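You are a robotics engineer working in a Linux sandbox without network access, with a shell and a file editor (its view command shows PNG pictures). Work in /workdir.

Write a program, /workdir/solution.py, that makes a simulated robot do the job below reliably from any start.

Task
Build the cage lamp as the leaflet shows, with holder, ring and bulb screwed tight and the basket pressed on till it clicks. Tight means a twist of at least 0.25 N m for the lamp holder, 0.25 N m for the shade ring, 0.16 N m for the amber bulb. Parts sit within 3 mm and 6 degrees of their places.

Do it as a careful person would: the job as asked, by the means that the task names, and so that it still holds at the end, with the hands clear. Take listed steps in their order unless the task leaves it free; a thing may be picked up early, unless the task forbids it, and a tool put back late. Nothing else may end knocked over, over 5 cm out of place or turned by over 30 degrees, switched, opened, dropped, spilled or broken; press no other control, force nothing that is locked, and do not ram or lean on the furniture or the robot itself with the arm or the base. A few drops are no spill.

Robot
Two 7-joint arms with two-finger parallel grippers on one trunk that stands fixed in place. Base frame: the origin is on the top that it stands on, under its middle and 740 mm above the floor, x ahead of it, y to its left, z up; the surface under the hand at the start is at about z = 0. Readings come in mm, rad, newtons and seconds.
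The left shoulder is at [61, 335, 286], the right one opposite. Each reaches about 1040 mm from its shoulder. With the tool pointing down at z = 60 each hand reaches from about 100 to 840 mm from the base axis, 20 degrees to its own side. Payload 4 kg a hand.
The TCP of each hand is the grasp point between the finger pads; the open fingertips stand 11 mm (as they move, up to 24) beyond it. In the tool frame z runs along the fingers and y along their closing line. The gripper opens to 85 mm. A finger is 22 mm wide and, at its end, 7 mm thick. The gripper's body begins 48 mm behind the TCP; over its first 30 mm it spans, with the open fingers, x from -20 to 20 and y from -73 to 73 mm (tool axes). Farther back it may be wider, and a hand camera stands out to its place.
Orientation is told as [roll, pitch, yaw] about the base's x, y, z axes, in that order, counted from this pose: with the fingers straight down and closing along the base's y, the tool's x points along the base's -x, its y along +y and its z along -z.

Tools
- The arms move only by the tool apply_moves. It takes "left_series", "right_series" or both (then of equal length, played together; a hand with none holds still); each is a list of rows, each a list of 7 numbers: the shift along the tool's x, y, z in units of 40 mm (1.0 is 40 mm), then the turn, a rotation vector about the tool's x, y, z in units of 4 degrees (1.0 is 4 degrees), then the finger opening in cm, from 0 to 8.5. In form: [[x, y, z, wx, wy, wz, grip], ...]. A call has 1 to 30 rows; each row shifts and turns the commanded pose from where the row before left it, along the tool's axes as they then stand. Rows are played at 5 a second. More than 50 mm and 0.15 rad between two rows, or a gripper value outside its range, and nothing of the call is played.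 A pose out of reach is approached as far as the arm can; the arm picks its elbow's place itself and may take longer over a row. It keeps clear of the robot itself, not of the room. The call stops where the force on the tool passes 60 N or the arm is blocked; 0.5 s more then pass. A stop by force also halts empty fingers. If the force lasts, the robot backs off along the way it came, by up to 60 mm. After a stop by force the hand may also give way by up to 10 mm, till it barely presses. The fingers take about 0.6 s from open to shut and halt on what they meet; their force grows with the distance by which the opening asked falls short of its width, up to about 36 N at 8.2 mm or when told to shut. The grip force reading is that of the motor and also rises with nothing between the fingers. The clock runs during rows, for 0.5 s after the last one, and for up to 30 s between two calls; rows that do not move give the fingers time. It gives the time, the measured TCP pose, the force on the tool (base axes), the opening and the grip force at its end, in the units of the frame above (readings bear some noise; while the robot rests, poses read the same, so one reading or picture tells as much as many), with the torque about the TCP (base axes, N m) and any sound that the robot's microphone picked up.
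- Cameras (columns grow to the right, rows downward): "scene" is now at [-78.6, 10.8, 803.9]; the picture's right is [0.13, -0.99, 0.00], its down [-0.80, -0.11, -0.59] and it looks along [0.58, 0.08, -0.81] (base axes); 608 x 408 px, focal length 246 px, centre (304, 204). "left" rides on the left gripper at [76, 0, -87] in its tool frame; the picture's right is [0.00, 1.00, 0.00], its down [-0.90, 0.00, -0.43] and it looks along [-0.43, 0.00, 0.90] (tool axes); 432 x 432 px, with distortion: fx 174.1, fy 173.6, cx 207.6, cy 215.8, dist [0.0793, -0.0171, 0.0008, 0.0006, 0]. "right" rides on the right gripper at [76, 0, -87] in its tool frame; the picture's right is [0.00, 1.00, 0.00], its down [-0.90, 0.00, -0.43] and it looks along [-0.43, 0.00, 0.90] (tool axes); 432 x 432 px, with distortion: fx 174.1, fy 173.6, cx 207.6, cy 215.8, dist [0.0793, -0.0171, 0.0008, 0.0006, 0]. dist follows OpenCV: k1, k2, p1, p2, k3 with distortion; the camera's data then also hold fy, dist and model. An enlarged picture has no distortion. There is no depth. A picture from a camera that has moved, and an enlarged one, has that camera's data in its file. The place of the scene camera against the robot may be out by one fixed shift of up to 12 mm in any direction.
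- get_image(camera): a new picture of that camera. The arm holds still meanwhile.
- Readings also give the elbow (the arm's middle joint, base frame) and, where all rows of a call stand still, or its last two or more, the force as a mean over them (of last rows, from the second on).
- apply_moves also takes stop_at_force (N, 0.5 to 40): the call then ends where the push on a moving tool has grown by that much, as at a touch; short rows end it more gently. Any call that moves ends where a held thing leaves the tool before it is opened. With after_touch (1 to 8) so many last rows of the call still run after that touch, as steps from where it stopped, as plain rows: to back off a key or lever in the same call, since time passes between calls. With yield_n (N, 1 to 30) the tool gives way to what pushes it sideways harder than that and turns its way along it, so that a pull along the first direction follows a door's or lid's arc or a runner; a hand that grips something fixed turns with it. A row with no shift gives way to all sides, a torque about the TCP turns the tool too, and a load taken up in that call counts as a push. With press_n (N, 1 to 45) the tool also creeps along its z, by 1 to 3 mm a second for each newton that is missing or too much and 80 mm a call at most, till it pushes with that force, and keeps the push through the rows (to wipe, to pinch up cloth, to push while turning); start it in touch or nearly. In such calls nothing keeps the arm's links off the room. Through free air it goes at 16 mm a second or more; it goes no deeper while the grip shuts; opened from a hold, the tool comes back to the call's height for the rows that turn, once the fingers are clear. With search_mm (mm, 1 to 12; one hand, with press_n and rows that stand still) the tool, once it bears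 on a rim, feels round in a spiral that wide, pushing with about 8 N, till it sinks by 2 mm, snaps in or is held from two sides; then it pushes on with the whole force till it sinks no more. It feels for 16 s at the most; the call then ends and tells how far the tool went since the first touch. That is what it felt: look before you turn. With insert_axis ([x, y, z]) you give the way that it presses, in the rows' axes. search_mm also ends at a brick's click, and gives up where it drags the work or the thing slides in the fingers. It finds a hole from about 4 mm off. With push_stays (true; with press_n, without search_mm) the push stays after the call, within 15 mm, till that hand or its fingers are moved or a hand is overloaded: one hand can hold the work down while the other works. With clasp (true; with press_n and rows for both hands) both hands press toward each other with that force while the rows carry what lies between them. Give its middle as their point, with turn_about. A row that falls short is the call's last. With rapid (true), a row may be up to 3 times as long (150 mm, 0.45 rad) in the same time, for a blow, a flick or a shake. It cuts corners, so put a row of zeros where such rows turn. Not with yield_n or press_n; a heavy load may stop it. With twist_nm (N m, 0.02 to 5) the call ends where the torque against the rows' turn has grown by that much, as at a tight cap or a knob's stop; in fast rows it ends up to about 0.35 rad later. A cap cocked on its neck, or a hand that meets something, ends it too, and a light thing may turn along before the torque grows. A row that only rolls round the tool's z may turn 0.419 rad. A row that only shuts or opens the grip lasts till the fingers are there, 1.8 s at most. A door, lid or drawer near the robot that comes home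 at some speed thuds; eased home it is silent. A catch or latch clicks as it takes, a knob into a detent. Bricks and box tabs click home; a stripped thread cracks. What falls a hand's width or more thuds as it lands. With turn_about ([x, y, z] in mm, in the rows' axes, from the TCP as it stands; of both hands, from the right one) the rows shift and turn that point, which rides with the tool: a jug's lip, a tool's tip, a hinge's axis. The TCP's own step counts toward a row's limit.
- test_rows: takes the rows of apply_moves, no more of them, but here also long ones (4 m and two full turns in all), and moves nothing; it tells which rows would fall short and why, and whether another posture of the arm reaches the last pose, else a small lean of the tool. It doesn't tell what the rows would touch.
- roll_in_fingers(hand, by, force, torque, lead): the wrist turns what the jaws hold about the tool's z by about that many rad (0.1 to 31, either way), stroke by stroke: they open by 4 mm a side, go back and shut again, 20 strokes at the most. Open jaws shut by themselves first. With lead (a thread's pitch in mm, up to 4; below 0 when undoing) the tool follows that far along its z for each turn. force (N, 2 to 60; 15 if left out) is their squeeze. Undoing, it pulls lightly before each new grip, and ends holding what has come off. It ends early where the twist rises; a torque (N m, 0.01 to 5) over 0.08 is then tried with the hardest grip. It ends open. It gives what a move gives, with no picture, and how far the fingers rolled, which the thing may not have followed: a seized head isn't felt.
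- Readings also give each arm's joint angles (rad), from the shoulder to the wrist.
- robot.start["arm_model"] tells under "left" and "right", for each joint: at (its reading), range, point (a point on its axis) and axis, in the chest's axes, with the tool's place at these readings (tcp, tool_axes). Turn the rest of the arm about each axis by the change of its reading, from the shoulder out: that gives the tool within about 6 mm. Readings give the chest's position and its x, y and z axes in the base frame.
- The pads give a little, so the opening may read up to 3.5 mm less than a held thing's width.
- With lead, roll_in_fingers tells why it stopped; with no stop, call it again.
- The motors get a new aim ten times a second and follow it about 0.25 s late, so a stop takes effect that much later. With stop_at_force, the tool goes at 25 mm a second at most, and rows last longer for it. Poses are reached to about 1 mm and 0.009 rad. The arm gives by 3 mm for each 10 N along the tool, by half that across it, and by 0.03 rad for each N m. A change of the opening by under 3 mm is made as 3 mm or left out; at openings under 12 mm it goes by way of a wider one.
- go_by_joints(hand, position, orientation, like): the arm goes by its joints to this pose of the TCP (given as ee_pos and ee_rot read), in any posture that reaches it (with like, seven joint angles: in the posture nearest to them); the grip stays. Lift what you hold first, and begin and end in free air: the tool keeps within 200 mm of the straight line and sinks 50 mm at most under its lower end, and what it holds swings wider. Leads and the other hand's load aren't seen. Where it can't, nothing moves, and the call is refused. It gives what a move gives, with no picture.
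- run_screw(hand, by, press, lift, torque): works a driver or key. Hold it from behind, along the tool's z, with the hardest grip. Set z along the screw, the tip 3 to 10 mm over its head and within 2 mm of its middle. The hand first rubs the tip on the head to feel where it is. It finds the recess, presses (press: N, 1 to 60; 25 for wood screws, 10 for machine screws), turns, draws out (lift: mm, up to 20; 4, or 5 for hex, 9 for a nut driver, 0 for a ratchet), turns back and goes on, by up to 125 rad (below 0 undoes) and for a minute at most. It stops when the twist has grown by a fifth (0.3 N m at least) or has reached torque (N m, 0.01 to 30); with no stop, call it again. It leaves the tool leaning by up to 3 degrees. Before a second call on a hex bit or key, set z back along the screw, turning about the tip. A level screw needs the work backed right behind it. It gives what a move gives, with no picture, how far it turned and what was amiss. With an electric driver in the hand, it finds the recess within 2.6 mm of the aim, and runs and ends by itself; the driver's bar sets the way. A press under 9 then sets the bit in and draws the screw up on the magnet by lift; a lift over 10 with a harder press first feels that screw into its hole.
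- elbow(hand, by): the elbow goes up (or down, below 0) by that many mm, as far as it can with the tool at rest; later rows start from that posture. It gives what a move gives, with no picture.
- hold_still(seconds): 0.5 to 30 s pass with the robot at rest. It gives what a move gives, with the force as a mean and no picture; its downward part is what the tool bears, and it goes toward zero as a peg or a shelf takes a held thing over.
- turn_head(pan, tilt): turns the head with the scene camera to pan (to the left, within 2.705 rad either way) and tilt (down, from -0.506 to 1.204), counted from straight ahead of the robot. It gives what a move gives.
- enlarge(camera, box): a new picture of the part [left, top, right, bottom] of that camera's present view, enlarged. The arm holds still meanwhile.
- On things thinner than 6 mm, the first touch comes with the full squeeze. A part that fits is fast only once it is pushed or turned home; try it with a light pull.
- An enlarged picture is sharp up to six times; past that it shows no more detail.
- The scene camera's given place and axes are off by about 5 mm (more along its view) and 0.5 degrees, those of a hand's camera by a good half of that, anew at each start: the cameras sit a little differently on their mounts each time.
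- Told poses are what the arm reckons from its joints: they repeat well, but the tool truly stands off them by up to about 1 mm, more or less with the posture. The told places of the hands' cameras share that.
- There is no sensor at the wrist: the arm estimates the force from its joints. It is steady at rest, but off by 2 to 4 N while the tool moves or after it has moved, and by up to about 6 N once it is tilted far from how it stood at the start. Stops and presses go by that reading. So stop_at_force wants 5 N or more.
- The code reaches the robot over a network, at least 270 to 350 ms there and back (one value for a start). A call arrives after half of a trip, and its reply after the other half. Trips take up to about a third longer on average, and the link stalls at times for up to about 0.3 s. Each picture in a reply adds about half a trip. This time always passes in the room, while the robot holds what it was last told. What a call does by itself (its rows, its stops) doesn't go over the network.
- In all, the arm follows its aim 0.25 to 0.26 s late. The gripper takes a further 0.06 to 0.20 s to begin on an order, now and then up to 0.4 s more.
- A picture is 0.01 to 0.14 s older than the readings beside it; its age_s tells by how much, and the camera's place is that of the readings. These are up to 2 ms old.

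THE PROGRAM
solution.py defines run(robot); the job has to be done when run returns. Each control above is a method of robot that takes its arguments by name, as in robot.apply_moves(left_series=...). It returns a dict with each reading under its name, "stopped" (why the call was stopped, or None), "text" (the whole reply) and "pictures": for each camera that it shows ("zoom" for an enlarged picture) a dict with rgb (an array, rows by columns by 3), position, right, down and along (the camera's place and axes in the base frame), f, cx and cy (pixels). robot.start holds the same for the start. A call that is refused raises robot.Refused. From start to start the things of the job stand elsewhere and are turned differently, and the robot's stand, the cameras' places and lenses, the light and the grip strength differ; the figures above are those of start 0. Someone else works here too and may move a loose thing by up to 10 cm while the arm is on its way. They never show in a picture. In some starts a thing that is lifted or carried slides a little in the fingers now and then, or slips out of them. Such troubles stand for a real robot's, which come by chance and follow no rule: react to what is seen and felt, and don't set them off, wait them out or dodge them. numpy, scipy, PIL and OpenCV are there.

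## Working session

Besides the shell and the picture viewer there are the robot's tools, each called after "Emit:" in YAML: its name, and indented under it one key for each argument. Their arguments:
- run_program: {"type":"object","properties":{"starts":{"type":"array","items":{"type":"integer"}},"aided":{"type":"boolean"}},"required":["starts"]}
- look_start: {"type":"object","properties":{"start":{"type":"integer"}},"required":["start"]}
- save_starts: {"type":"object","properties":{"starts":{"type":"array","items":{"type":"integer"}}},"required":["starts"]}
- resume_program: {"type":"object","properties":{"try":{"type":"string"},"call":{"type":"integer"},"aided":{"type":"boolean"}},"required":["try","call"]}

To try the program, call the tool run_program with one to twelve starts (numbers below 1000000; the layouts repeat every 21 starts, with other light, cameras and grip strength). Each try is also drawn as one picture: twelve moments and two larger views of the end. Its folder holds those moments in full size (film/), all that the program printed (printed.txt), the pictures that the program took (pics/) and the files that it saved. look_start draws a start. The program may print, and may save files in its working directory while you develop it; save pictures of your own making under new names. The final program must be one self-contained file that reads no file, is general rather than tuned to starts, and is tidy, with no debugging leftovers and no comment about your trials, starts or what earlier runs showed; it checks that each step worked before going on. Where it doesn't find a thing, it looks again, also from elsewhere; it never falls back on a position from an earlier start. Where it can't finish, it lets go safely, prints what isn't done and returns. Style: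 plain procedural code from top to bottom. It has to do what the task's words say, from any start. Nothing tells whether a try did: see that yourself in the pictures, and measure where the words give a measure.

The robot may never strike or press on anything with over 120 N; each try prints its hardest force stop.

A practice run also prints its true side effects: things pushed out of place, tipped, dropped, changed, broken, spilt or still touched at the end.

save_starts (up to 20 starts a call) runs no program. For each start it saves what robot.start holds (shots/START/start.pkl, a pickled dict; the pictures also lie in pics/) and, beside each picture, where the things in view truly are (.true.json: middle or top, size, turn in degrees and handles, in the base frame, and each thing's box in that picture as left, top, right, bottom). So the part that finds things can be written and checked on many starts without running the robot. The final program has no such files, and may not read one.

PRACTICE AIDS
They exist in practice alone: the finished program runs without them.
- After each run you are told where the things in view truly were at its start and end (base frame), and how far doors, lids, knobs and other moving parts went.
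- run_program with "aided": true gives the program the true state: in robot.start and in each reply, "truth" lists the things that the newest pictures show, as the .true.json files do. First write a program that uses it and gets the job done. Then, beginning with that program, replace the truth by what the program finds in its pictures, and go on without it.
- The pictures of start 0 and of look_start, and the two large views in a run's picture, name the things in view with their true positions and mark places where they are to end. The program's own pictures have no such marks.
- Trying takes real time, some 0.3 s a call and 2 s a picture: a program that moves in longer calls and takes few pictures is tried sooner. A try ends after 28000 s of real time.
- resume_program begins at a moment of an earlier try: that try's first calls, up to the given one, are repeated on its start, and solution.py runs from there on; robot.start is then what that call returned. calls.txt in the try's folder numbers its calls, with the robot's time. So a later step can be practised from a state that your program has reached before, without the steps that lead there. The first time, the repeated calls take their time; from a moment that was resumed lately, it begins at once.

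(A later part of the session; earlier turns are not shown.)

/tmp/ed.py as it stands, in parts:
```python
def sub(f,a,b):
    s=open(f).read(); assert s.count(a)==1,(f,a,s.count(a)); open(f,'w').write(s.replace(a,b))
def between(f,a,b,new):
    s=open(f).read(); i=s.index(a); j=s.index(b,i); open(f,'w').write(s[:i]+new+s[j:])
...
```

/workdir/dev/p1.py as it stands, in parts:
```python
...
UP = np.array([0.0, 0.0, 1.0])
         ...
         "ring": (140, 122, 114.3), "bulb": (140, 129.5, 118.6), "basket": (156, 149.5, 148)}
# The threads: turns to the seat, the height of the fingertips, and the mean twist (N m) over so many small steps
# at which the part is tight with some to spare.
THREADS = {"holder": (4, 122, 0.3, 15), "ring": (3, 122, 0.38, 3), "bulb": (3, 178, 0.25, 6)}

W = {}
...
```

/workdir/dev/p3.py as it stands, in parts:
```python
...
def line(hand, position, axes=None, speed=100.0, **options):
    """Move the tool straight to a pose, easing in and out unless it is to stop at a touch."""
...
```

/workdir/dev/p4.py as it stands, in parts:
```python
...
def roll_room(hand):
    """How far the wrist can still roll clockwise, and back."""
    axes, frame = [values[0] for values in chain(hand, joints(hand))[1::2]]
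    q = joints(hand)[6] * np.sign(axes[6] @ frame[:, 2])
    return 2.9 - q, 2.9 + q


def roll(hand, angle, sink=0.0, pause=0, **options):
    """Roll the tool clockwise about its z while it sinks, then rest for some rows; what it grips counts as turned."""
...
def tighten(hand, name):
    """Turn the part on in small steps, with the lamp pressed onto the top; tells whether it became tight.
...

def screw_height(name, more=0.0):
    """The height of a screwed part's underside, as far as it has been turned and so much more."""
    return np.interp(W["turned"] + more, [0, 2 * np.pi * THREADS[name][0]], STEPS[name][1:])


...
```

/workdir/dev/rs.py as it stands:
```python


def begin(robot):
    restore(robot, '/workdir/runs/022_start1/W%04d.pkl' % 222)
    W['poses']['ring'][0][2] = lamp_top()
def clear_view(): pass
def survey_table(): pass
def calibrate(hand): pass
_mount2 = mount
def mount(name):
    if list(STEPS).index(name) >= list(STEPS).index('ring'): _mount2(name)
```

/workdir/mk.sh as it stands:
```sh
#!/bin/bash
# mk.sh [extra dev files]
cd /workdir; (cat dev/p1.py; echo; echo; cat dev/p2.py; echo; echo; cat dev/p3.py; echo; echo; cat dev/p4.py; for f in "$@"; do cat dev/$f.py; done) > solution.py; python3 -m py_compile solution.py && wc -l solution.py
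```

```bash
cd /workdir && cat dev/p2.py
```

```text
# ---------------------------------------------------------------- pictures

def make_view(camera, raw):
    """A picture with its camera's pose, set right by what is known of the camera's mount."""
    told = (np.array(raw["position"], float),
            Rot.from_matrix(np.array([raw["right"], raw["down"], raw["along"]], float).T).as_matrix())
    return dict(camera=camera, rgb=raw["rgb"], f=raw["f"], centre=np.array([raw["cx"], raw["cy"]]) - 0.5, told=told,
                eye=compose(told, W["mount"][camera]), clear=np.ones(raw["rgb"].shape[:2], np.uint8))


def project(view, points):
    v = local(view["eye"], np.asarray(points, float))
    return v[..., :2] / np.maximum(v[..., 2:], 1.0) * view["f"] + view["centre"]


def sample(image, pixels):
    pixels = np.clip(pixels, -9, 9999).astype(np.float32)
    flat = pixels.reshape(len(pixels), -1, 2)
    values = cv2.remap(image, flat[..., 0], flat[..., 1], cv2.INTER_LINEAR)
    return values.reshape(pixels.shape[:-1] + image.shape[2:])


def colours(rgb, floor=4):
    """Lightness, warmth and greenness of each pixel; the floor quiets the grain of dark ones."""
    r, g, b = np.moveaxis(np.log(cv2.GaussianBlur(rgb.astype(np.float32), (0, 0), 0.7) + floor), 2, 0)
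    return np.dstack([(r + g + b) / 3, r - b, g - (r + b) / 2])


def table_colour(view):
    """The camera's own rendering of the wooden top, against which all colours are judged."""
    pixels = project(view, grid(np.array([380.0, 0, 0]), 400, 8))
    return np.median(sample(colours(view["rgb"]), pixels)[sample(view["clear"], pixels) > 0], 0)


def ramp(value, none, full):
    return np.clip((value - none) / (full - none), 0, 1)


def prepare(view, close=False):
    """Add how much each pixel looks like each material, and the smoothed colours in which edges are sought.

    A close picture has the hand's shadow in it but few mixed pixels, so hue counts for more there.
    """
    light, warm, green = np.moveaxis(colours(view["rgb"]) - W["table"][view["camera"]], 2, 0)
    black = ramp(light, -0.2, -0.55) * ramp(warm, 0.3, 0.1) * ramp(warm, -0.65, -0.45)
    white = ramp(warm, -0.07, -0.13) * ramp(light, -0.6, -0.3)
    brass = ramp(warm, 0.24, 0.36) * ramp(green, -0.06, 0.0)
    amber = ramp(green + 0.04 * light - 0.04 * warm, 0.022, 0.04) * ramp(warm, -0.1, -0.04)
    wood = ramp(warm + 2 * green, 0.06, 0.14) * ramp(light, -0.5, -0.3)
    if close:
        black = np.maximum(ramp(light, -0.1, -0.5) * ramp(warm, 0, -0.1), ramp(light, -0.6, -1.1) * ramp(warm, 0.4, 0.25))
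        white = ramp(warm, -0.02, -0.08) * ramp(light, -1.3, -0.8)
        amber = np.maximum(amber, 0.6 * brass)
    view["looks"] = np.array([black, white, brass, amber, wood], np.float32)
    view["smooth"] = cv2.GaussianBlur(colours(view["rgb"], 12) * np.float32([1, 1.5, 3]), (0, 0), 0.6)
    return view


def hand_view(hand, point=None, half=0.0):
    """A picture by a hand's camera: all of its view, or the part within half mm of a point."""
    box = [0, 0, 432, 432]
    if point is not None:
        lens = W["lens"][hand]
        v = local(compose(tool(hand), lens["pose"]), point)
        slope = v[:2] / max(v[2], 1.0)
        square = slope @ slope
        radial = 1 + lens["dist"][0] * min(square, 3) + lens["dist"][1] * min(square, 3) ** 2
        side = int(np.clip(half * lens["f"] / max(v[2], 1.0) * np.sqrt(1 + square), 36, 216))
        x, y = np.clip(slope * radial * lens["f"] + lens["centre"], side, 432 - side).astype(int)
        box = [int(x - side), int(y - side), int(x + side), int(y + side)]
    view = make_view(hand, call("enlarge", camera=hand, box=box)["pictures"]["zoom"])
    for block in hand_blocks(opening(hand))[:9]:
        hide(view, place(tool(hand), block))
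    if hand not in W["table"]:
        W["table"][hand] = table_colour(view)
    return prepare(view, point is not None)


def hide(view, points):
    """Mark the part of a picture that a convex thing covers."""
    hull = cv2.convexHull(np.round(np.clip(project(view, points), -9000, 9000)).astype(np.int32))
    cv2.fillConvexPoly(view["clear"], hull, 0)


def scene_view():
    """The whole work place from the head, pieced together from enlarged pictures."""
    view = make_view("scene", call("get_image", camera="scene")["pictures"]["scene"])
    W["table"].setdefault("scene", table_colour(view))
    size = np.array(view["rgb"].shape[1::-1])
    pixels = project(view, grid(np.array([480.0, 0, 30]), 540, 20))
    low, high = np.clip(pixels.min(0), 0, size), np.clip(pixels.max(0), 0, size)
    tile = size * min(1.0, ((high - low) / size).max() / 2.8)
    scale = size[0] / tile[0]
    canvas = cv2.resize(view["rgb"], None, fx=scale, fy=scale, interpolation=cv2.INTER_LINEAR)
    f, centre = view["f"] * scale, (view["centre"] + 0.5) * scale - 0.5
    counts = np.ceil((high - low) / tile * 1.03).astype(int)
    for top in np.linspace(low[1], high[1] - tile[1], counts[1]):
        for left in np.linspace(low[0], high[0] - tile[0], counts[0]):
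            box = [int(max(v, 0)) for v in (left, top, left + tile[0], top + tile[1])]
            piece = make_view("scene", call("enlarge", camera="scene", box=box)["pictures"]["zoom"])
            ratio = f / piece["f"]
            cv2.warpAffine(piece["rgb"], np.c_[np.eye(2) * ratio, centre - piece["centre"] * ratio],
                           canvas.shape[1::-1], canvas, borderMode=cv2.BORDER_TRANSPARENT)
    view.update(rgb=canvas, f=f, centre=centre, clear=np.ones(canvas.shape[:2], np.uint8))
    return prepare(view)


# ---------------------------------------------------------------- finding things by their colours

def sheet(corner, across, up, material):
    """Template of a rectangle: points inside its border, and points just outside."""
    points = []
    for inset in (5, 25, -5, -14):
        u, v = inset / np.linalg.norm(across), inset / np.linalg.norm(up)
        frame = np.array([(u, v), (1 - u, v), (1 - u, 1 - v), (u, 1 - v), (u, v)])
        points.append(along(corner + frame @ np.array([across, up], float), 16))
    inside = np.vstack(points[:2])
    return inside, np.full(len(inside), material), np.vstack(points[2:])


def template(name, eye):
    """Points on a thing with their materials, and points just beside it, as seen from an eye in its frame."""
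    if kind(name) == "board":
        return sheet((-120, -160, BOARD_TOP), (240, 0, 0), (0, 320, 0), WOOD)
    if name == "leaflet":
        sheets = sheet((-210, -97, 2), (420, 0, 0), (0, 152, 263), WHITE), sheet((-210, -97, 2), (420, 0, 0),
                                                                                 (0, 194, 0), WHITE)
        return [np.concatenate(both) for both in zip(*sheets)]
    shape = W["shapes"][kind(name)]
    size, sight = shape["size"], unit(shape["middle"] - eye)
    screen = Rot.align_vectors([sight], [UP])[0].as_matrix()
    spots = shape["middle"] + grid(np.zeros(3), size * 1.15 + 6, min(size / 8, 3.7)) @ screen.T
    rays = spots[:, None] + unit(spots - eye)[:, None] * np.arange(-size - 6, size + 6, 1.3)[:, None]
    skin = lookup(shape["skin"], rays)
    gap = skin.min(1)
    on, beside = gap < -0.4, (gap > 2.5) & (gap < 7.5)
    inside = rays[on, (skin[on] < -0.4).argmax(1)]
    return inside, lookup(shape["paint"], inside).round().astype(int) - 1, rays[beside, skin[beside].argmin(1)]


def match(view, pattern, axes, origins, most=150):
    """For each origin, how well a template agrees with the picture, from -1 to 1."""
    inside, materials, outside = pattern
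    chance = np.random.default_rng(0)
    some = chance.permutation(len(inside))[:most]
    inside, materials, outside = inside[some], materials[some], chance.permutation(outside)[:most]
    shifts = local(view["eye"], origins).astype(np.float32)
    v = shifts[:, None] + (np.vstack([inside, outside]) @ axes.T @ view["eye"][1]).astype(np.float32)
    pixels = v[..., :2] / np.maximum(v[..., 2:], 1) * np.float32(view["f"]) + (view["centre"] + 0.5).astype(np.float32)
    x, y = pixels[..., 0].astype(np.int32), pixels[..., 1].astype(np.int32)
    height, width = view["clear"].shape
    seen = (x >= 0) & (x < width) & (y >= 0) & (y < height)
    index = np.where(seen, y * width + x, 0)
    seen &= view["clear"].ravel()[index] > 0
    looks, count = view["looks"].reshape(5, -1), len(inside)
    good = (looks[materials, index[:, :count]] * seen[:, :count]).sum(1)
    bad = (np.max([looks[m][index[:, count:]] for m in set(materials)], 0) * seen[:, count:]).sum(1)
    return (good / np.maximum(seen[:, :count].sum(1), 0.6 * count)
            - bad / np.maximum(seen[:, count:].sum(1), 0.3 * len(outside)))


def rests(name):
    """The poses in which a thing may lie with its middle over the origin; the leaflet and boards face the robot."""
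    if kind(name) in ("board", "leaflet"):
        return [(np.zeros(3), about_z(a)) for a in np.radians(np.arange(6, 180, 6))]
    poses = []
    for lean in FLAT_RESTS[name] + LEANING_RESTS.get(name, ()):
        for bearing in range(0, 360, 15 if lean > 30 else 60) if lean % 180 else (0,):
            axes = about_z(np.radians(bearing)) @ turn([0, np.radians(lean), 0])
            origin = -axes @ W["shapes"][name]["middle"]
            origin[2] = 0 if name == "lamp" else BOARD_TOP / 2 - lowest(name, (np.zeros(3), axes))
            poses.append((origin, axes))
    return poses


def tumbles(name):
    """The poses in which a part may have come to lie on other things, with its middle at the origin."""
    frames = [about_z(np.radians(bearing)) @ turn([0, np.radians(lean), 0]) for lean in range(0, 181, 20)
              for bearing in range(0, 360, 30 if lean % 180 else 360)]
    return [(-axes @ W["shapes"][name]["middle"], axes) for axes in frames]


def oddness(name, pose):
    """How much better than a usual pose this one has to match before it is believed."""
    if name == "bulb" or tilt(pose) < 0.1:
        return 0.0
    return 0.12 if tilt(pose) > (1.0 if name == "cup" else 2.5) and name != "stem" else 0.02


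def scores(view, name, poses, spots, most=150):
    """The match of each of the poses, shifted to each of the spots."""
    mean = spots.mean(0)
    return np.array([match(view, template(name, local((origin + mean, axes), view["eye"][0])), axes, origin + spots,
                           most) for origin, axes in poses])


def rim_points(name, pose, loops=None):
    """Points on the circles of a turned thing."""
    corners = W["shapes"][kind(name)]["corners"] if loops is None else loops
    a = np.radians(np.arange(0, 360, 20))
    return place(pose, np.vstack([np.c_[r * np.cos(a), r * np.sin(a), z + 0 * a] for r, z in corners]))


def without_others(view, names):
    """The picture with the other known things marked, so that none of them is taken for these."""
    view = dict(view, clear=view["clear"].copy())
    for other, pose in W["poses"].items():
        if other == "leaflet" and other not in names:
            half, side = BLOCKS[other]
            hide(view, place(pose, [(x, y, z) for x in (-half, half) for y, z in side]))
        if other not in names and kind(other) in W["shapes"] and kind(other) != "peg":
            for loop in W["shapes"][kind(other)]["loops"]:
                if loop[:, 0].max() < 60:
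                    hide(view, rim_points(other, pose, loop))
    return view


def search(view, name, centre, reach, count=3, heights=()):
    """The best places for a thing within reach of a point; for each, its poses there as (match, pose), best first.

    It is sought on the top and the boards, or, with heights for its middle, lying anyhow on other things.
    """
    pitch = 5 if kind(name) in W["shapes"] else 12
    spots = grid(centre * [1, 1, 0], reach, pitch)
    if len(heights):
        view, poses = without_others(view, (name, "lamp")), tumbles(name)
        spots = np.vstack([spots + UP * height for height in heights])
        spots = spots[gaps(spots, [name]) < W["shapes"][name]["size"]]
    else:
        view, poses = without_others(view, (name,)), rests(name)
        for other, limit in (("lamp", 70), ("leaflet", 90)):
            if other in W["poses"] and other != name:
                spots = spots[np.linalg.norm(spots - W["poses"][other][0], axis=1) > limit]
    if not len(spots):
        return []
    inside, materials, _ = template(name, local((poses[0][0] + spots.mean(0), poses[0][1]), view["eye"][0]))
    hint = match(view, (inside, materials, inside[:1] + UP * 5000), poses[0][1], poses[0][0] + spots, 40)
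    spots = spots[np.argsort(-hint)[:6000 if len(poses) < 30 else 3000]]
    rough = scores(view, name, poses, spots, 40).max(0)
    places = []
    for _ in range(count):
        spot = spots[rough.argmax()]
        rough[np.linalg.norm(spots - spot, axis=1) < pitch * 8] = -2
        near = grid(spot, pitch * 2, pitch / 3)
        fine = scores(view, name, poses, near)
        found = [(row.max() - oddness(name, (origin, axes)), (origin + near[row.argmax()], axes))
                 for row, (origin, axes) in zip(fine, poses)]
        places.append(sorted(found, key=lambda f: -f[0]))
    return sorted(places, key=lambda found: -found[0][0])


def nudge(view, name, pose, reach):
    """The best match within reach of a pose, and the pose there."""
    turns = (0,) if kind(name) in W["shapes"] else np.radians(np.arange(-4, 4.5))
    poses = [(pose[0], about_z(a) @ pose[1]) for a in turns]
    shifts = grid(np.zeros(3), reach, reach / 8)
    table = scores(view, name, poses, shifts, 300) - 0.03 * (np.linalg.norm(shifts, axis=1) / reach) ** 2
    i, j = np.unravel_index(table.argmax(), table.shape)
    return table[i, j], (poses[i][0] + shifts[j], poses[i][1])


# ---------------------------------------------------------------- measuring things by their edges

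def outline(shape, eye, pitch):
    """The visible edges of a turned shape from an eye in its frame: points, directions across the edge, and the
    materials that are seen before and behind it in that direction (-1 for the background)."""
    radial, bearing = np.hypot(*eye[:2]) + 1e-6, np.arctan2(eye[1], eye[0])
    rows = []
    for loop in shape["loops"]:
        runs = np.roll(loop, -1, 0) - loop
        normals = unit(runs[:, ::-1] * [1, -1])
        for i, (r, z) in enumerate(loop):
            if r > 0:
                a = np.linspace(0, 2 * np.pi, max(12, int(2 * np.pi * r / pitch)), endpoint=False)
                before, after = [n[0] * (radial * np.cos(a - bearing) - r) + n[1] * (eye[2] - z) > 0
                                 for n in (normals[i - 1], normals[i])]
                a = a[(before != after) | (before & (normals[i - 1] @ normals[i] < 0.6))]
                rows.append(np.c_[a, np.tile([r, z, 0, 1, 0], (len(a), 1))])
            count = int(np.linalg.norm(runs[i]) / pitch + 0.5)
            if normals[i, 0] > 0.05 and count:
                cosine = (r - normals[i, 1] * (eye[2] - z) / normals[i, 0]) / radial
                spots = loop[i] + (np.arange(count)[:, None] + 0.5) / count * runs[i]
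                for side in (1, -1) if abs(cosine) < 1 else ():
                    rows.append(np.c_[np.full(count, bearing + side * np.arccos(cosine)), spots,
                                      np.tile([runs[i, 0], 0, runs[i, 1]], (count, 1))])
    rows = np.vstack(rows)
    spin = turn(np.outer(rows[:, 0], UP))
    points = np.einsum("nij,nj->ni", spin, np.c_[rows[:, 1], 0 * rows[:, 1], rows[:, 2]])
    tangents = np.einsum("nij,nj->ni", spin, unit(rows[:, 3:]))
    steps = np.r_[np.arange(0.6, 12, 0.6), np.arange(12, 2 * shape["size"] + 12, 1.2)]
    free = lookup(shape["skin"], points[:, None] + unit(eye - points)[:, None] * steps[:, None]).min(1) > -0.2
    points, tangents = points[free], tangents[free]
    across = unit(np.cross(points - eye, tangents))
    sides = []
    for beside in (points - 0.7 * across, points + 0.7 * across):
        rays = beside[:, None] + unit(beside - eye)[:, None] * np.r_[-steps[20::-1], 0, steps][:, None]
        inside = lookup(shape["skin"], rays) <= 0
        hits = rays[np.arange(len(rays)), inside.argmax(1)]
        sides.append(np.where(inside.any(1), lookup(shape["paint"], hits).round().astype(int) - 1, -1))
    return points, across, np.array(sides).T


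def find_edges(view, pixels, normals, sides, span):
    """For each pixel within span along each normal: where an edge lies there, and how well it suits the materials."""
    steps = np.arange(-span - 4, span + 5)
    lines = pixels[:, None] + normals[:, None] * steps[:, None]
    profile = np.mean([sample(view["smooth"], lines + k * (normals[:, ::-1] * [1, -1])[:, None])
                       for k in (-1.5, 0, 1.5)], 0)
    slopes = (profile[:, 2:] - profile[:, :-2]) / 2
    left, mid, right = [np.linalg.norm(slopes[:, k:k + 2 * span + 1], axis=2) for k in (2, 3, 4)]
    sharp = np.minimum(mid, np.linalg.norm(slopes[:, 3:-3] - (slopes[:, :-6] + slopes[:, 6:]) / 2, axis=2))
    sure = (mid >= left) * (mid > right) * (sample(view["clear"], lines)[:, 4:-4] > 0)
    sure = sure * sharp ** 2 / (sharp ** 2 + np.where(sides[:, :1] == sides[:, 1:], 0.03, 0.05) ** 2)
    looks, rows = np.array([sample(look, lines) for look in view["looks"]]), np.arange(len(pixels))
    for own, other, part in ((sides[:, 0], sides[:, 1], np.s_[1:-7]), (sides[:, 1], sides[:, 0], np.s_[7:-1])):
        sure *= np.where(own[:, None] < 0, 1 - 0.5 * looks[other, rows], 0.3 + 0.7 * looks[own, rows])[:, part]
    return steps[4:-4] + np.clip(0.5 * (left - right) / np.minimum(left - 2 * mid + right, -1e-6), -0.5, 0.5), sure


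def fit(view, name, pose, spread, frame=np.eye(3), reach=5.0):
    """Bring a thing's outline onto the picture's edges; returns the share of it that lies on edges, and the pose.

    spread says how far it may shift along and turn about the frame's axes; edges are sought within reach mm.
    """
    shape, spread = W["shapes"][name], np.maximum(spread, 1e-5)
    scale = view["f"] / np.linalg.norm(middle(name, pose) - view["eye"][0])
    inner = cv2.erode(view["clear"], np.ones((9, 9), np.uint8), borderValue=0)
    total, share, fine = np.zeros(6), 0.0, max(1.2, 0.35 * scale)
    for span, count in ((int(reach * scale) + 4, 80), (int(scale) + 5, 20), (4, 1)):
        points, across, sides = outline(shape, local(pose, view["eye"][0]), max(shape["size"] / 22, 4 / scale))
        seen = sample(inner, project(view, place(pose, points))) > 0 if len(points) else np.zeros(0, bool)
        if seen.sum() < 20:
            return 0.0, pose
        points, across, sides = place(pose, points[seen]), across[seen] @ pose[1].T, sides[seen]
        pixels, pivot, rows = project(view, points), middle(name, pose), np.arange(len(points))
        normals = unit((across @ view["eye"][1])[:, :2])
        where, sure = find_edges(view, pixels, normals, sides, span)
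        worth = np.where(sides[:, 0] == sides[:, 1], 0.4, 1.0)
        moves = [axis + 0 * points for axis in frame.T] + [np.cross(axis, points - pivot) for axis in frame.T]
        slopes = np.array([((project(view, points + 0.001 * m) - pixels) * normals).sum(1) * 1000 for m in moves]).T
        steps = np.random.default_rng(0).normal(size=(count, 6)) * np.minimum(spread, 0.2 * span / (slopes.std(0) + 1e-6))
        steps[0], ticks = 0, np.arange(-span, span + 1)
        for width in np.geomspace(max(span / 6, fine), fine, 3):
            nearest = (sure[:, None] * np.exp(-0.5 * ((ticks[:, None] - ticks) / width) ** 2)).argmax(2)
            for _ in range(3):
                shifts = steps @ slopes.T
                picks = nearest[rows, np.clip(shifts.round().astype(int) + span, 0, 2 * span)]
                offsets = where[rows, picks]
                near = np.exp(-0.5 * ((offsets - shifts) / width) ** 2)
                weighed = slopes.T * (worth * sure[rows, picks] * near / 3)[:, None]
                steps = np.linalg.solve(weighed @ slopes + np.diag(spread ** -2.0),
                                        weighed @ offsets[..., None] - (total / spread ** 2)[:, None])[..., 0]
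        shares = (np.sqrt(sure[rows, picks]) * near) @ worth / worth.sum()
        best = np.argmax(shares - 0.006 * (((total + steps) / spread) ** 2).sum(1))
        share, step, total = shares[best], steps[best], total + steps[best]
        spin = turn(frame @ step[3:])
        pose = pivot + frame @ step[:3] + spin @ (pose[0] - pivot), spin @ pose[1]
    return share, pose


def lightness_around(view, pose, points):
    """The lightness at points of a thing as they are turned about its axis by each whole degree, and where it is seen."""
    pixels = project(view, place(pose, points @ turn(np.outer(np.radians(np.arange(360)), UP)).transpose(0, 2, 1)))
    return np.exp(sample(view["smooth"], pixels)[..., 0]), sample(view["clear"], pixels) > 0


def with_spokes(view, name, pose):
    """The pose turned about its axis so that x points along a spoke."""
    light, seen = lightness_around(view, pose, np.insert(along(SPOKES[name], 3), 1, 0, axis=1))
    light = ((light - np.median(light[seen] if seen.any() else light)) * seen).mean(1).reshape(6, -1).mean(0)
    light = sum(np.roll(light, k) * (3 - abs(k)) for k in range(-2, 3))
    return pose[0], pose[1] @ about_z(np.radians(light.argmin()))


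def with_screws(view, pose):
    """The lamp's pose turned so that x points to one of the two bright screws on its base; None if neither is seen."""
    spots, view = grid(np.zeros(3), 8, 1.0), dict(view, clear=view["clear"].copy())
    radii = np.linalg.norm(spots, axis=1)
    for loop in W["shapes"]["lamp"]["loops"]:
        if loop[:, 0].max() < 50:
            hide(view, rim_points("lamp", pose, loop))
    light, seen = lightness_around(view, pose, spots + [38.5, 0, 42.5])
    head, around = np.log(light[:, radii < 3.5]).mean(1), np.log(np.percentile(light[:, radii > 6], 85, axis=1))
    contrast = (np.maximum(head - around, 0) * seen[:, radii < 5].all(1)).reshape(2, -1).sum(0)
    near = contrast.argmax() + np.arange(-8, 9)
    if contrast.max() < 0.25:
        return None
    angle = np.average(near, weights=np.maximum(contrast[near % 180] - contrast.max() / 2, 0))
    return pose[0], pose[1] @ about_z(np.radians((angle + 90) % 180 - 90))


def levelled(pose):
    """The same pose of a turned thing, with its y level."""
    axis = pose[1][:, 2]
    return pose[0], about_z(np.arctan2(axis[1], axis[0])) @ turn([0, tilt(pose), 0])


def measure(view, name, centre, aloft):
    """The quality and pose of a loose part that a close picture shows near a point, on the top or aloft."""
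    places = search(view, name, centre, 12, 1, centre[2] + np.array([-15, 0, 15]) if aloft else ())
    results, tried = [(0.0, None)], []
    for _, pose in places[0] if places else ():
        if len(tried) < 7 and all(pose[1][:, 2] @ axis < 0.96 for axis in tried):
            tried.append(pose[1][:, 2])
            share, pose = fit(view, name, pose, [5, 5, 10 if aloft else 5, 0.2, 0.2, 0], reach=7)
            colour = scores(view, name, [pose], np.zeros((1, 3)))[0, 0]
            results.append((share + 0.5 * colour - oddness(name, pose), pose))
    quality, pose = max(results, key=lambda result: result[0])
    if pose is None:
        return quality, pose
    if name in ("stem", "ring") and tilt(pose) > np.pi / 2:
        pose = flipped(name, pose)
    best = 0.9 * fit(view, name, pose, np.zeros(6), reach=0)[0]
    for start in [resting(view, name, pose, lean, level) for lean in np.radians(FLAT_RESTS[name])
                  for level in (0, BOARD_TOP) if abs(lean - tilt(pose)) < 0.35 and lowest(name, pose) < 20]:
        share, rests_so = fit(view, name, start, [3, 3, 0, 0, 0, 0.05], reach=3)
        if share > best:
            best, pose = share, rests_so
    pose = levelled(pose) if tilt(pose) > 1e-3 else (pose[0], np.eye(3))
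    return quality, with_spokes(view, name, pose) if name in SPOKES else pose


def flipped(name, pose):
    """The pose of a part that is alike at both ends, taken from its other end."""
    return place(pose, 2 * W["shapes"][name]["middle"]), pose[1] * [1, -1, -1]


def resting(view, name, pose, lean, level):
    """The pose in which a part that rests on a level with this lean looks most as it does in the given one."""
    axes = about_z(np.arctan2(pose[1][1, 2], pose[1][0, 2])) @ turn([0, lean, 0])
    eye, centre, rise = view["eye"][0], middle(name, pose), axes @ W["shapes"][name]["middle"]
    height = level + rise[2] - lowest(name, (np.zeros(3), axes))
    return eye + (centre - eye) * (height - eye[2]) / (centre[2] - eye[2]) - rise, axes
```

```bash
cd /workdir && cat dev/tail.py; cat mkrs.sh; ls runs; grep -h -E "tighten" runs/022*/log.txt runs/023*/log.txt runs/024*/log.txt | cut -c1-400
```

```text
# ================================================================ development only
import math, pickle, copy, time, os, traceback
LOG = open('log.txt', 'w', buffering=1)
DEV = dict(n=0, truth={}, rec=None, k=0, depth=0)
TN = {'lamp': 'lamp base', 'stem': 'brass stem', 'cup': 'holder cup', 'holder': 'lamp holder', 'crown': 'cage crown', 'ring': 'shade ring', 'bulb': 'amber bulb', 'basket': 'cage basket', 'leaflet': 'cage lamp leaflet', 'stem board': 'lamp stem board', 'bulb board': 'lamp bulb board'}
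def log(*a): print(*a, file=LOG)
def fm(v, d=1): return np.round(np.asarray(v, float), d).tolist()
def ps(name, pose):
    if pose is None: return 'None'
    return 'o%s m%s t%.1f h%.0f' % (fm(pose[0]), fm(middle(name, pose)), np.degrees(tilt(pose)), np.degrees(heading(pose)))
def ts(*names):
    return ' '.join('TRUE %s %s y%s t%s' % (n, fm(t['centre'], 0), t['yaw'], t['tilt']) for n in names for t in [DEV['truth'].get(TN.get(n))] if t)
_call = call
def call(control, **args):
    DEV['n'] += 1
    try: r = _call(control, **args)
    except Trouble as e:
        log('!!', DEV['n'], control, 'REFUSED', str(e)[:250]); DEV['n'] -= 1; raise
    for t in r.get('truth', ()):
        DEV['truth'][t['name']] = t
        o = DEV.setdefault('last', {}).setdefault(t['name'], t)
        if np.abs(np.subtract(o['centre'], t['centre'])).max() > 3 or abs((o['yaw'] - t['yaw'] + 180) % 360 - 180) > 5.5:
            DEV['last'][t['name']] = t
            if t['name'] != TN.get(DEV.get('part')) and (t['name'] == 'lamp base' or math.dist(t['centre'][:2], DEV['truth'].get('lamp base', t)['centre'][:2]) > 8): log('~ moved', t['name'], o['centre'], o['yaw'], '->', t['centre'], t['yaw'], 't', t['tilt'])
    if r.get('heard'): log('~ heard', r['heard'])
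    h = args.get('hand') or ('left' if 'left_series' in args else 'right' if 'right_series' in args else None)
    if h:
        ex = {k: str(v)[:120] for k, v in r.items() if k not in ('stopped', 'text', 't', 'pictures', 'truth', 'chest position', 'chest axes', 'head pan, tilt') and not k.startswith(('left_', 'right_')) and 'joints allow' not in k}
        log(' ', DEV['n'], 't%.0f' % r['t'], control[:5], h[0], len(args.get(h + '_series', ())) or '', r[h + '_ee_pos'], fm(np.degrees(r[h + '_ee_rot'])), 'F', r[h + '_wrist_force'], 'Mz', r[h + '_moment'][2], 'w', r[h + '_gripper_width'], r[h + '_gripper_force'], fm(r[h + '_joint angles'], 2) if control[:2] == 'go' or len(args.get(h + '_series', ())) > 9 else '', 'E', fm(r[h + '_elbow'], 0), (r['stopped'] or '')[:200 if 'search_mm' in args else 70], ex or '')
    if DEV['rec'] is not None:
        q = {k: v for k, v in r.items() if k not in ('text', 'pictures')}
        if control in ('enlarge', 'get_image'): q['pictures'] = {c: dict(p, rgb=cv2.imencode('.png', p['rgb'])[1]) for c, p in r['pictures'].items()}
        DEV['rec'].append((control, args, q))
    return r
def snapshot():
    d = copy.deepcopy({k: v for k, v in W.items() if k not in ('robot', 'shapes', 'now')})
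    d['now'] = {k: v for k, v in W['now'].items() if k not in ('pictures', 'text')}
    d['lamp shape'] = (W['shapes']['lamp']['outlines'], W['shapes']['lamp']['wires'])
    return d
def watch(fname, after=None, record=False, checkpoint=False):
    f = globals()[fname]
    def g(*a, **k):
        mine = record and DEV['rec'] is None
        if mine: DEV['rec'] = []; snap = snapshot()
        short = [x for x in a if isinstance(x, (str, int, float))]
        if checkpoint: pickle.dump(snapshot(), open('W%04d.pkl' % DEV['n'], 'wb'))
        if not record or checkpoint: log('>', fname, *short, 'call', DEV['n'])
        out = None
        try:
            out = f(*a, **k)
            return out
        except Trouble as e:
            log('!!', fname, e); raise
        finally:
            tag = ''
            if mine:
                DEV['k'] += 1; tag = 'R%03d_%s' % (DEV['k'], fname)
                pickle.dump(dict(fn=fname, args=a, kw=k, W=snap, calls=DEV['rec'], truth=dict(DEV['truth'])), open(tag + '.pkl', 'wb')); DEV['rec'] = None
            if after:
                try: log('=', fname, *short, tag, after(out, *a))
                except Exception as e: log('=', fname, *short, tag, repr(e))
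    globals()[fname] = g
watch('survey_table', lambda o: '\n' + '\n'.join('    %s %s %s' % (n, ps(n, p), ts(n)) for n, p in W['poses'].items() if n in TN), True)
watch('locate', lambda o, h, n: '%s %s %s' % (o, ps(n, W['poses'][n]), ts(n)), True)
watch('locate_lamp', lambda o, h, *a: '%s %s' % (o and ps('lamp', o[1]), ts('lamp')), True)
watch('see_in_hand', lambda o, h, n, held: 'was %s now %s d%.1f world %s %s' % (fm(held[0]), o and fm(o[0]), o and np.degrees(angle_between(o[1], held[1])) or 0, o and ps(n, compose(tool(h), o)), ts(n)), True)
watch('see_on_lamp', lambda o, h, n, z: '%s %.2f %s %s' % (o, DEV['fit'][0], ps(n, DEV['fit'][1]), ts(n, 'lamp')), True)
watch('measure', lambda o, *a: '%.2f %s' % (o[0], ps(a[1], o[1])))
watch('calibrate', lambda o, h: '%s %s' % (fm(W['mount'][h][0]), fm(Rot.from_matrix(W['mount'][h][1]).as_rotvec(degrees=True), 2)))
watch('plan_take', lambda o, n, s: o and '%s %s z%s w%d lean%d' % (o[0], fm(o[1][0]), fm(o[1][1][:, 2], 2), o[2], round(np.degrees(np.arccos(np.clip(-o[3][1][2, 2], -1, 1))))))
for _n in ('mount', 'screw', 'put_on', 'take', 'set_down'): watch(_n, checkpoint=True)
for _n in ('seek', 'press_home', 'get_clear'): watch(_n)
_fit, _mount, _tighten, _put_on, _play = fit, mount, tighten, put_on, play
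def fit(*a, **k):
    DEV['fit'] = _fit(*a, **k); return DEV['fit']
def mount(name):
    DEV['part'] = name; return _mount(name)
def put_on(hand):
    o = _put_on(hand); log('= put_on', o, 'underside %.1f' % underside(hand)); return o
def play(hand, poses, *a, **k):
    r = _play(hand, poses, *a, **k); DEV.setdefault('mz', []).append(r[hand + '_moment'][2]); return r
def tighten(hand, name):
    DEV['mz'] = []; log('> tighten', name, 'turned %.0f' % np.degrees(W['turned']), 'call', DEV['n']); o = _tighten(hand, name)
    log('= tighten', o, 'turned %.0f' % np.degrees(W['turned']), 'call', DEV['n'], 'Fz', W['now'][hand + '_wrist_force'][2], ' '.join('%d' % round(m * 100) for m in DEV['mz'][1:])); return o
def restore(robot, path):
    d = pickle.load(open(path, 'rb')); W.update(d); W.update(robot=robot, now=robot.start)
    W['shapes'] = {n: make_shape(o, [SPOKES[n]] if n in SPOKES else []) for n, o in PROFILES.items()}
    W['shapes']['lamp'] = make_shape(*W.pop('lamp shape')); DEV['n'] = int(path[-8:-4])
_seek = seek
def seek(name):
    DEV['seeks'] = DEV.get('seeks', 0) + 1
    if DEV['seeks'] > 3: raise SystemExit('too many seeks')
    return _seek(name)
_run = run
def run(robot):
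    try: _run(robot)
    except SystemExit as e: print(e)
    except Exception:
        log(traceback.format_exc()); raise
#!/bin/bash
# mkrs.sh run_folder call part [python after restore]
cd /workdir; cat > dev/rs.py <<EOF


def begin(robot):
    restore(robot, '/workdir/runs/$1/W%04d.pkl' % $2)
    $4
def clear_view(): pass
def survey_table(): pass
def calibrate(hand): pass
_mount2 = mount
def mount(name):
    if list(STEPS).index(name) >= list(STEPS).index('$3'): _mount2(name)
EOF
./mk.sh tail rs
002_start1
004_start0
005_start0
006_start0
007_start0
008_start0
009_start0
010_start0
011_start0
012_start1
012_start12
012_start16
012_start19
012_start20
012_start7
013_start0
013_start21
013_start42
014_start0
014_start42
014_start63
014_start84
015_start105
015_start21
015_start63
015_start84
016_start0
017_start0
017_start1
017_start12
017_start4
018_start0
019_start0
020_start0
021_start0
022_start0
022_start1
022_start12
022_start4
023_start1
024_start1
> tighten holder turned 1227 call 160
= tighten True call 176 Fz 4.6 68 68 89 90 83 73 63 65 56 65 42 42 41 40 34
> tighten ring turned 831 call 266
= tighten False call 327 Fz -3.3 32 14 29 27 41 22 22 58 34 29 31 31 33 3 12 22 8 9 -6 12 20 8 5 -1 20 12 -26 -19 -6 -35 -28 -6 -17 -15 -16 3 -13 -12 -13 -16 -12 -13 -18 -1 -4 -4 -1 27 -1 -3 1 -2 -1 2 -15 -7 -10 -8 -13 -8
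> tighten ring turned 1034 call 333
= tighten True call 338 Fz 3.8 46 20 51 87
> tighten bulb turned 872 call 406
= tighten True call 415 Fz 3.5 19 24 28 24 25 30 60 77
> tighten holder turned 1353 call 163
= tighten True call 179 Fz 4.7 27 47 59 46 53 76 70 66 53 67 53 74 59 54 36
> tighten holder turned 1154 call 166
= tighten True call 182 Fz 6.0 19 3 27 37 53 56 70 47 49 79 82 42 52 54 62
> tighten ring turned 974 call 289
= tighten True call 293 Fz 8.3 43 66 85
> tighten bulb turned 627 call 368
= tighten False call 429 Fz 5.8 13 7 13 9 10 17 12 8 7 1 3 0 3 11 14 8 14 11 17 19 11 5 7 6 2 7 3 12 14 11 5 4 4 6 0 0 3 5 6 12 18 22 21 22 11 17 6 6 6 6 15 14 14 20 27 19 14 22 16 18
> tighten bulb turned 979 call 441
= tighten True call 449 Fz 6.5 21 27 36 29 24 51 83
> tighten holder turned 1149 call 178
= tighten True call 194 Fz 7.7 28 48 13 43 28 44 64 51 59 62 79 54 90 45 82
> tighten ring turned 917 call 284
= tighten True call 298 Fz 3.7 49 37 36 24 3 11 19 30 61 39 29 63 63
> tighten bulb turned 936 call 367
= tighten True call 376 Fz 6.2 15 18 16 26 28 71 62 74
> tighten ring turned 1046 call 286
= tighten True turned 1093 call 315 Fz 11.0 12 22 12 4 5 11 5 8 10 12 9 9 6 6 -10 -10 -5 -8 -2 7 10 1 12 20 29 43 54 64
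> tighten bulb turned 1046 call 386
= tighten True turned 1081 call 408 Fz 13.5 1 17 13 10 17 21 14 15 19 24 14 16 15 23 38 39 24 24 29 34 74
```

```bash
cd /workdir && cat /tmp/ed.py && cat > /tmp/e1.py <<'EOF'
exec(open('/tmp/ed.py').read())
sub(p1, '''# The threads: turns to the seat, the height of the fingertips, and the mean twist (N m) over so many small steps
# at which the part is tight with some to spare.
THREADS = {"holder": (4, 122, 0.3, 15), "ring": (3, 122, 0.38, 3), "bulb": (3, 178, 0.25, 6)}''',
'''# The threads: turns to the seat, the height of the fingertips, a twist (N m) above that of the free thread, and by how
# much in sum the readings have to pass that twist before the part counts as tight.
THREADS = {"holder": (4, 122, 0.22, 1.8), "ring": (3, 122, 0.25, 0.55), "bulb": (3, 178, 0.2, 0.7)}''')
between(p4, 'def tighten(hand, name):', 'def screw_height(', '''def tighten(hand, name):
    """Turn the part on in small steps, with the lamp pressed onto the top; tells whether it became tight.

    The twist is felt at rest after each step. One reading is too rough to go by, so their excess is summed up.
    """
    _, _, wanted, proof = THREADS[name]
    line(hand, W["aim"][hand][0] - 4 * UP, speed=15)
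    felt, excess = [], 0.0
    while len(felt) < 60 and roll_room(hand)[0] > 0.05:
        felt.append(roll(hand, 0.03, pause=2)[hand + "_moment"][2])
        excess = max(excess + felt[-1] - np.clip(np.mean(felt[:8]), 0, 0.12) - wanted, 0)
        if excess > proof:
            return True
    return False


''')
EOF
python3 /tmp/e1.py && grep -n -A16 "^def tighten" dev/p4.py && grep -n -B1 -A3 "def screw_height" dev/p4.py && ./mk.sh tail && cat dev/mock.py | head -60
```

```text
def sub(f,a,b):
    s=open(f).read(); assert s.count(a)==1,(f,a,s.count(a)); open(f,'w').write(s.replace(a,b))
def between(f,a,b,new):
    s=open(f).read(); i=s.index(a); j=s.index(b,i); open(f,'w').write(s[:i]+new+s[j:])
p1,p2,p3,p4=['/workdir/dev/p%d.py'%i for i in (1,2,3,4)]
334:def tighten(hand, name):
335-    """Turn the part on in small steps, with the lamp pressed onto the top; tells whether it became tight.
336-
337-    The twist is felt at rest after each step. One reading is too rough to go by, so their excess is summed up.
338-    """
339-    _, _, wanted, proof = THREADS[name]
340-    line(hand, W["aim"][hand][0] - 4 * UP, speed=15)
341-    felt, excess = [], 0.0
342-    while len(felt) < 60 and roll_room(hand)[0] > 0.05:
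343-        felt.append(roll(hand, 0.03, pause=2)[hand + "_moment"][2])
344-        excess = max(excess + felt[-1] - np.clip(np.mean(felt[:8]), 0, 0.12) - wanted, 0)
345-        if excess > proof:
346-            return True
347-    return False
348-
349-
350-def screw_height(name, more=0.0):
349-
350:def screw_height(name, more=0.0):
351-    """The height of a screwed part's underside, as far as it has been turned and so much more."""
352-    return np.interp(W["turned"] + more, [0, 2 * np.pi * THREADS[name][0]], STEPS[name][1:])
353-
1672 solution.py
# kinematic dry run of the planner on the 21 layouts
exec(open('/workdir/dev/off.py').read()); exec(open('/workdir/dev/p3.py').read()); exec(open('/workdir/dev/p4.py').read())
def truth(s):
    d={}
    for c in ['scene','left','right']:
        for t in json.load(open(f'/workdir/shots/{s}/pics/000_{c}.true.json'))['things']: d[t['name']]=t
    return d
class Rb:
    class Refused(Exception): pass
    def __init__(self,s):
        self.start=pickle.load(open(f'/workdir/shots/{s}/start.pkl','rb')); self.now={k:v for k,v in self.start.items() if k not in('pictures',)}; self.now['stopped']=None; self.t=0; self.cmd={}
    def setq(self,h,q):
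        _,_,p,R=chain(h,q); self.now=dict(self.now); n=self.now; n[h+'_joint angles']=q; n[h+'_ee_pos']=p[0]; n[h+'_ee_rot']=Rot.from_matrix(R[0]@DOWN_TOOL).as_euler('xyz'); self.cmd[h]=(p[0],R[0])
    def ik(self,h,P,Rt,q):
        lo,hi=W['arm'][h]['range'].T
        for it in range(12):
            pts,axs,p,R=chain(h,q)
            e=np.r_[(P-p[0])/300,Rot.from_matrix(Rt@R[0].T).as_rotvec()]
            if np.linalg.norm(e)<1e-4: break
            J=np.c_[np.cross(axs[0],p[0]-pts[0])/300,axs[0]].T
            q=np.clip(q+J.T@np.linalg.solve(J@J.T+5e-4*np.eye(6),e),lo,hi)
        if np.linalg.norm(e)>0.01: print('   SHORT',h,np.round(e,3),q.round(2))
        return q
    def go_by_joints(self,hand,position,orientation,like):
        q=self.ik(hand,np.array(position),Rot.from_euler('xyz',orientation).as_matrix()@DOWN_TOOL,np.array(like))
        self.t+=np.abs(q-self.now[hand+'_joint angles']).max()/0.33+1; self.setq(hand,q); return self.now
    def turn_head(self,**k): return self.now
    def apply_moves(self,**k):
        h='left' if 'left_series' in k else 'right'; rows=np.array(k[h+'_series']); assert 1<=len(rows)<=30
        p,R=self.cmd.get(h) or tool(h); q=np.array(self.now[h+'_joint angles'])
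        for r in rows:
            assert np.linalg.norm(r[:3])*40<=50 and (np.linalg.norm(r[3:6])*4<=8.59 or (np.abs(r[3:5]).max()<1e-6 and abs(r[5])*4<24)),r
            assert 0<=r[6]<=8.5
            p=p+R@r[:3]*40; R=R@turn(np.radians(r[3:6]*4)); q=self.ik(h,p,R,q)
        self.setq(h,q); self.t+=len(rows)*.2+.9
        self.now[h+'_gripper_width']=max(rows[-1,6]*10,GRIPS[W['cur']][0]-.5 if 'cur' in W else 0)
        self.now[h+'_moment']=[0,0,.6]; self.now['heard']='snap'; self.now['stopped']=None
        return self.now
def true_pose(name,t,sign=1):
    c=np.array(t['centre'],float); y=np.radians(t['yaw'] or 0)
    if name=='lamp': return c*[1,1,0],about_z(y)
    if name=='leaflet' or 'board' in name: return None
    if t['tilt']<3: ax=about_z(y)
    else: ax=about_z(y+sign*np.pi/2)@turn([0,np.radians(t['tilt']),0])
    o=c-ax@SH[name]['middle']
    lo=lowest(name,(o,ax)); 
    if t['tilt']<3 or lo<0: o[2]+=(9 if lo>5 else 0)-lo
    return o,ax
def survey_table():
    T=W['T']
    note('lamp',true_pose('lamp',T[NAMES['lamp']]))
    for n in ('leaflet','stem board','bulb board'):
        t=T[NAMES[n]]; note(n,(np.array(t['centre'])*[1,1,0.],about_z(np.radians(t['yaw']%180))))
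    for n in STEPS:
        if NAMES[n] in T: note(n,true_pose(n,T[NAMES[n]],W['sign']))
        else: print('not in truth',n)
def locate(hand,name): return True
def locate_lamp(hand,*a,**k): return None,None
def with_spokes(v,n,p): return p
def see_in_hand(hand,name,held): return held
```

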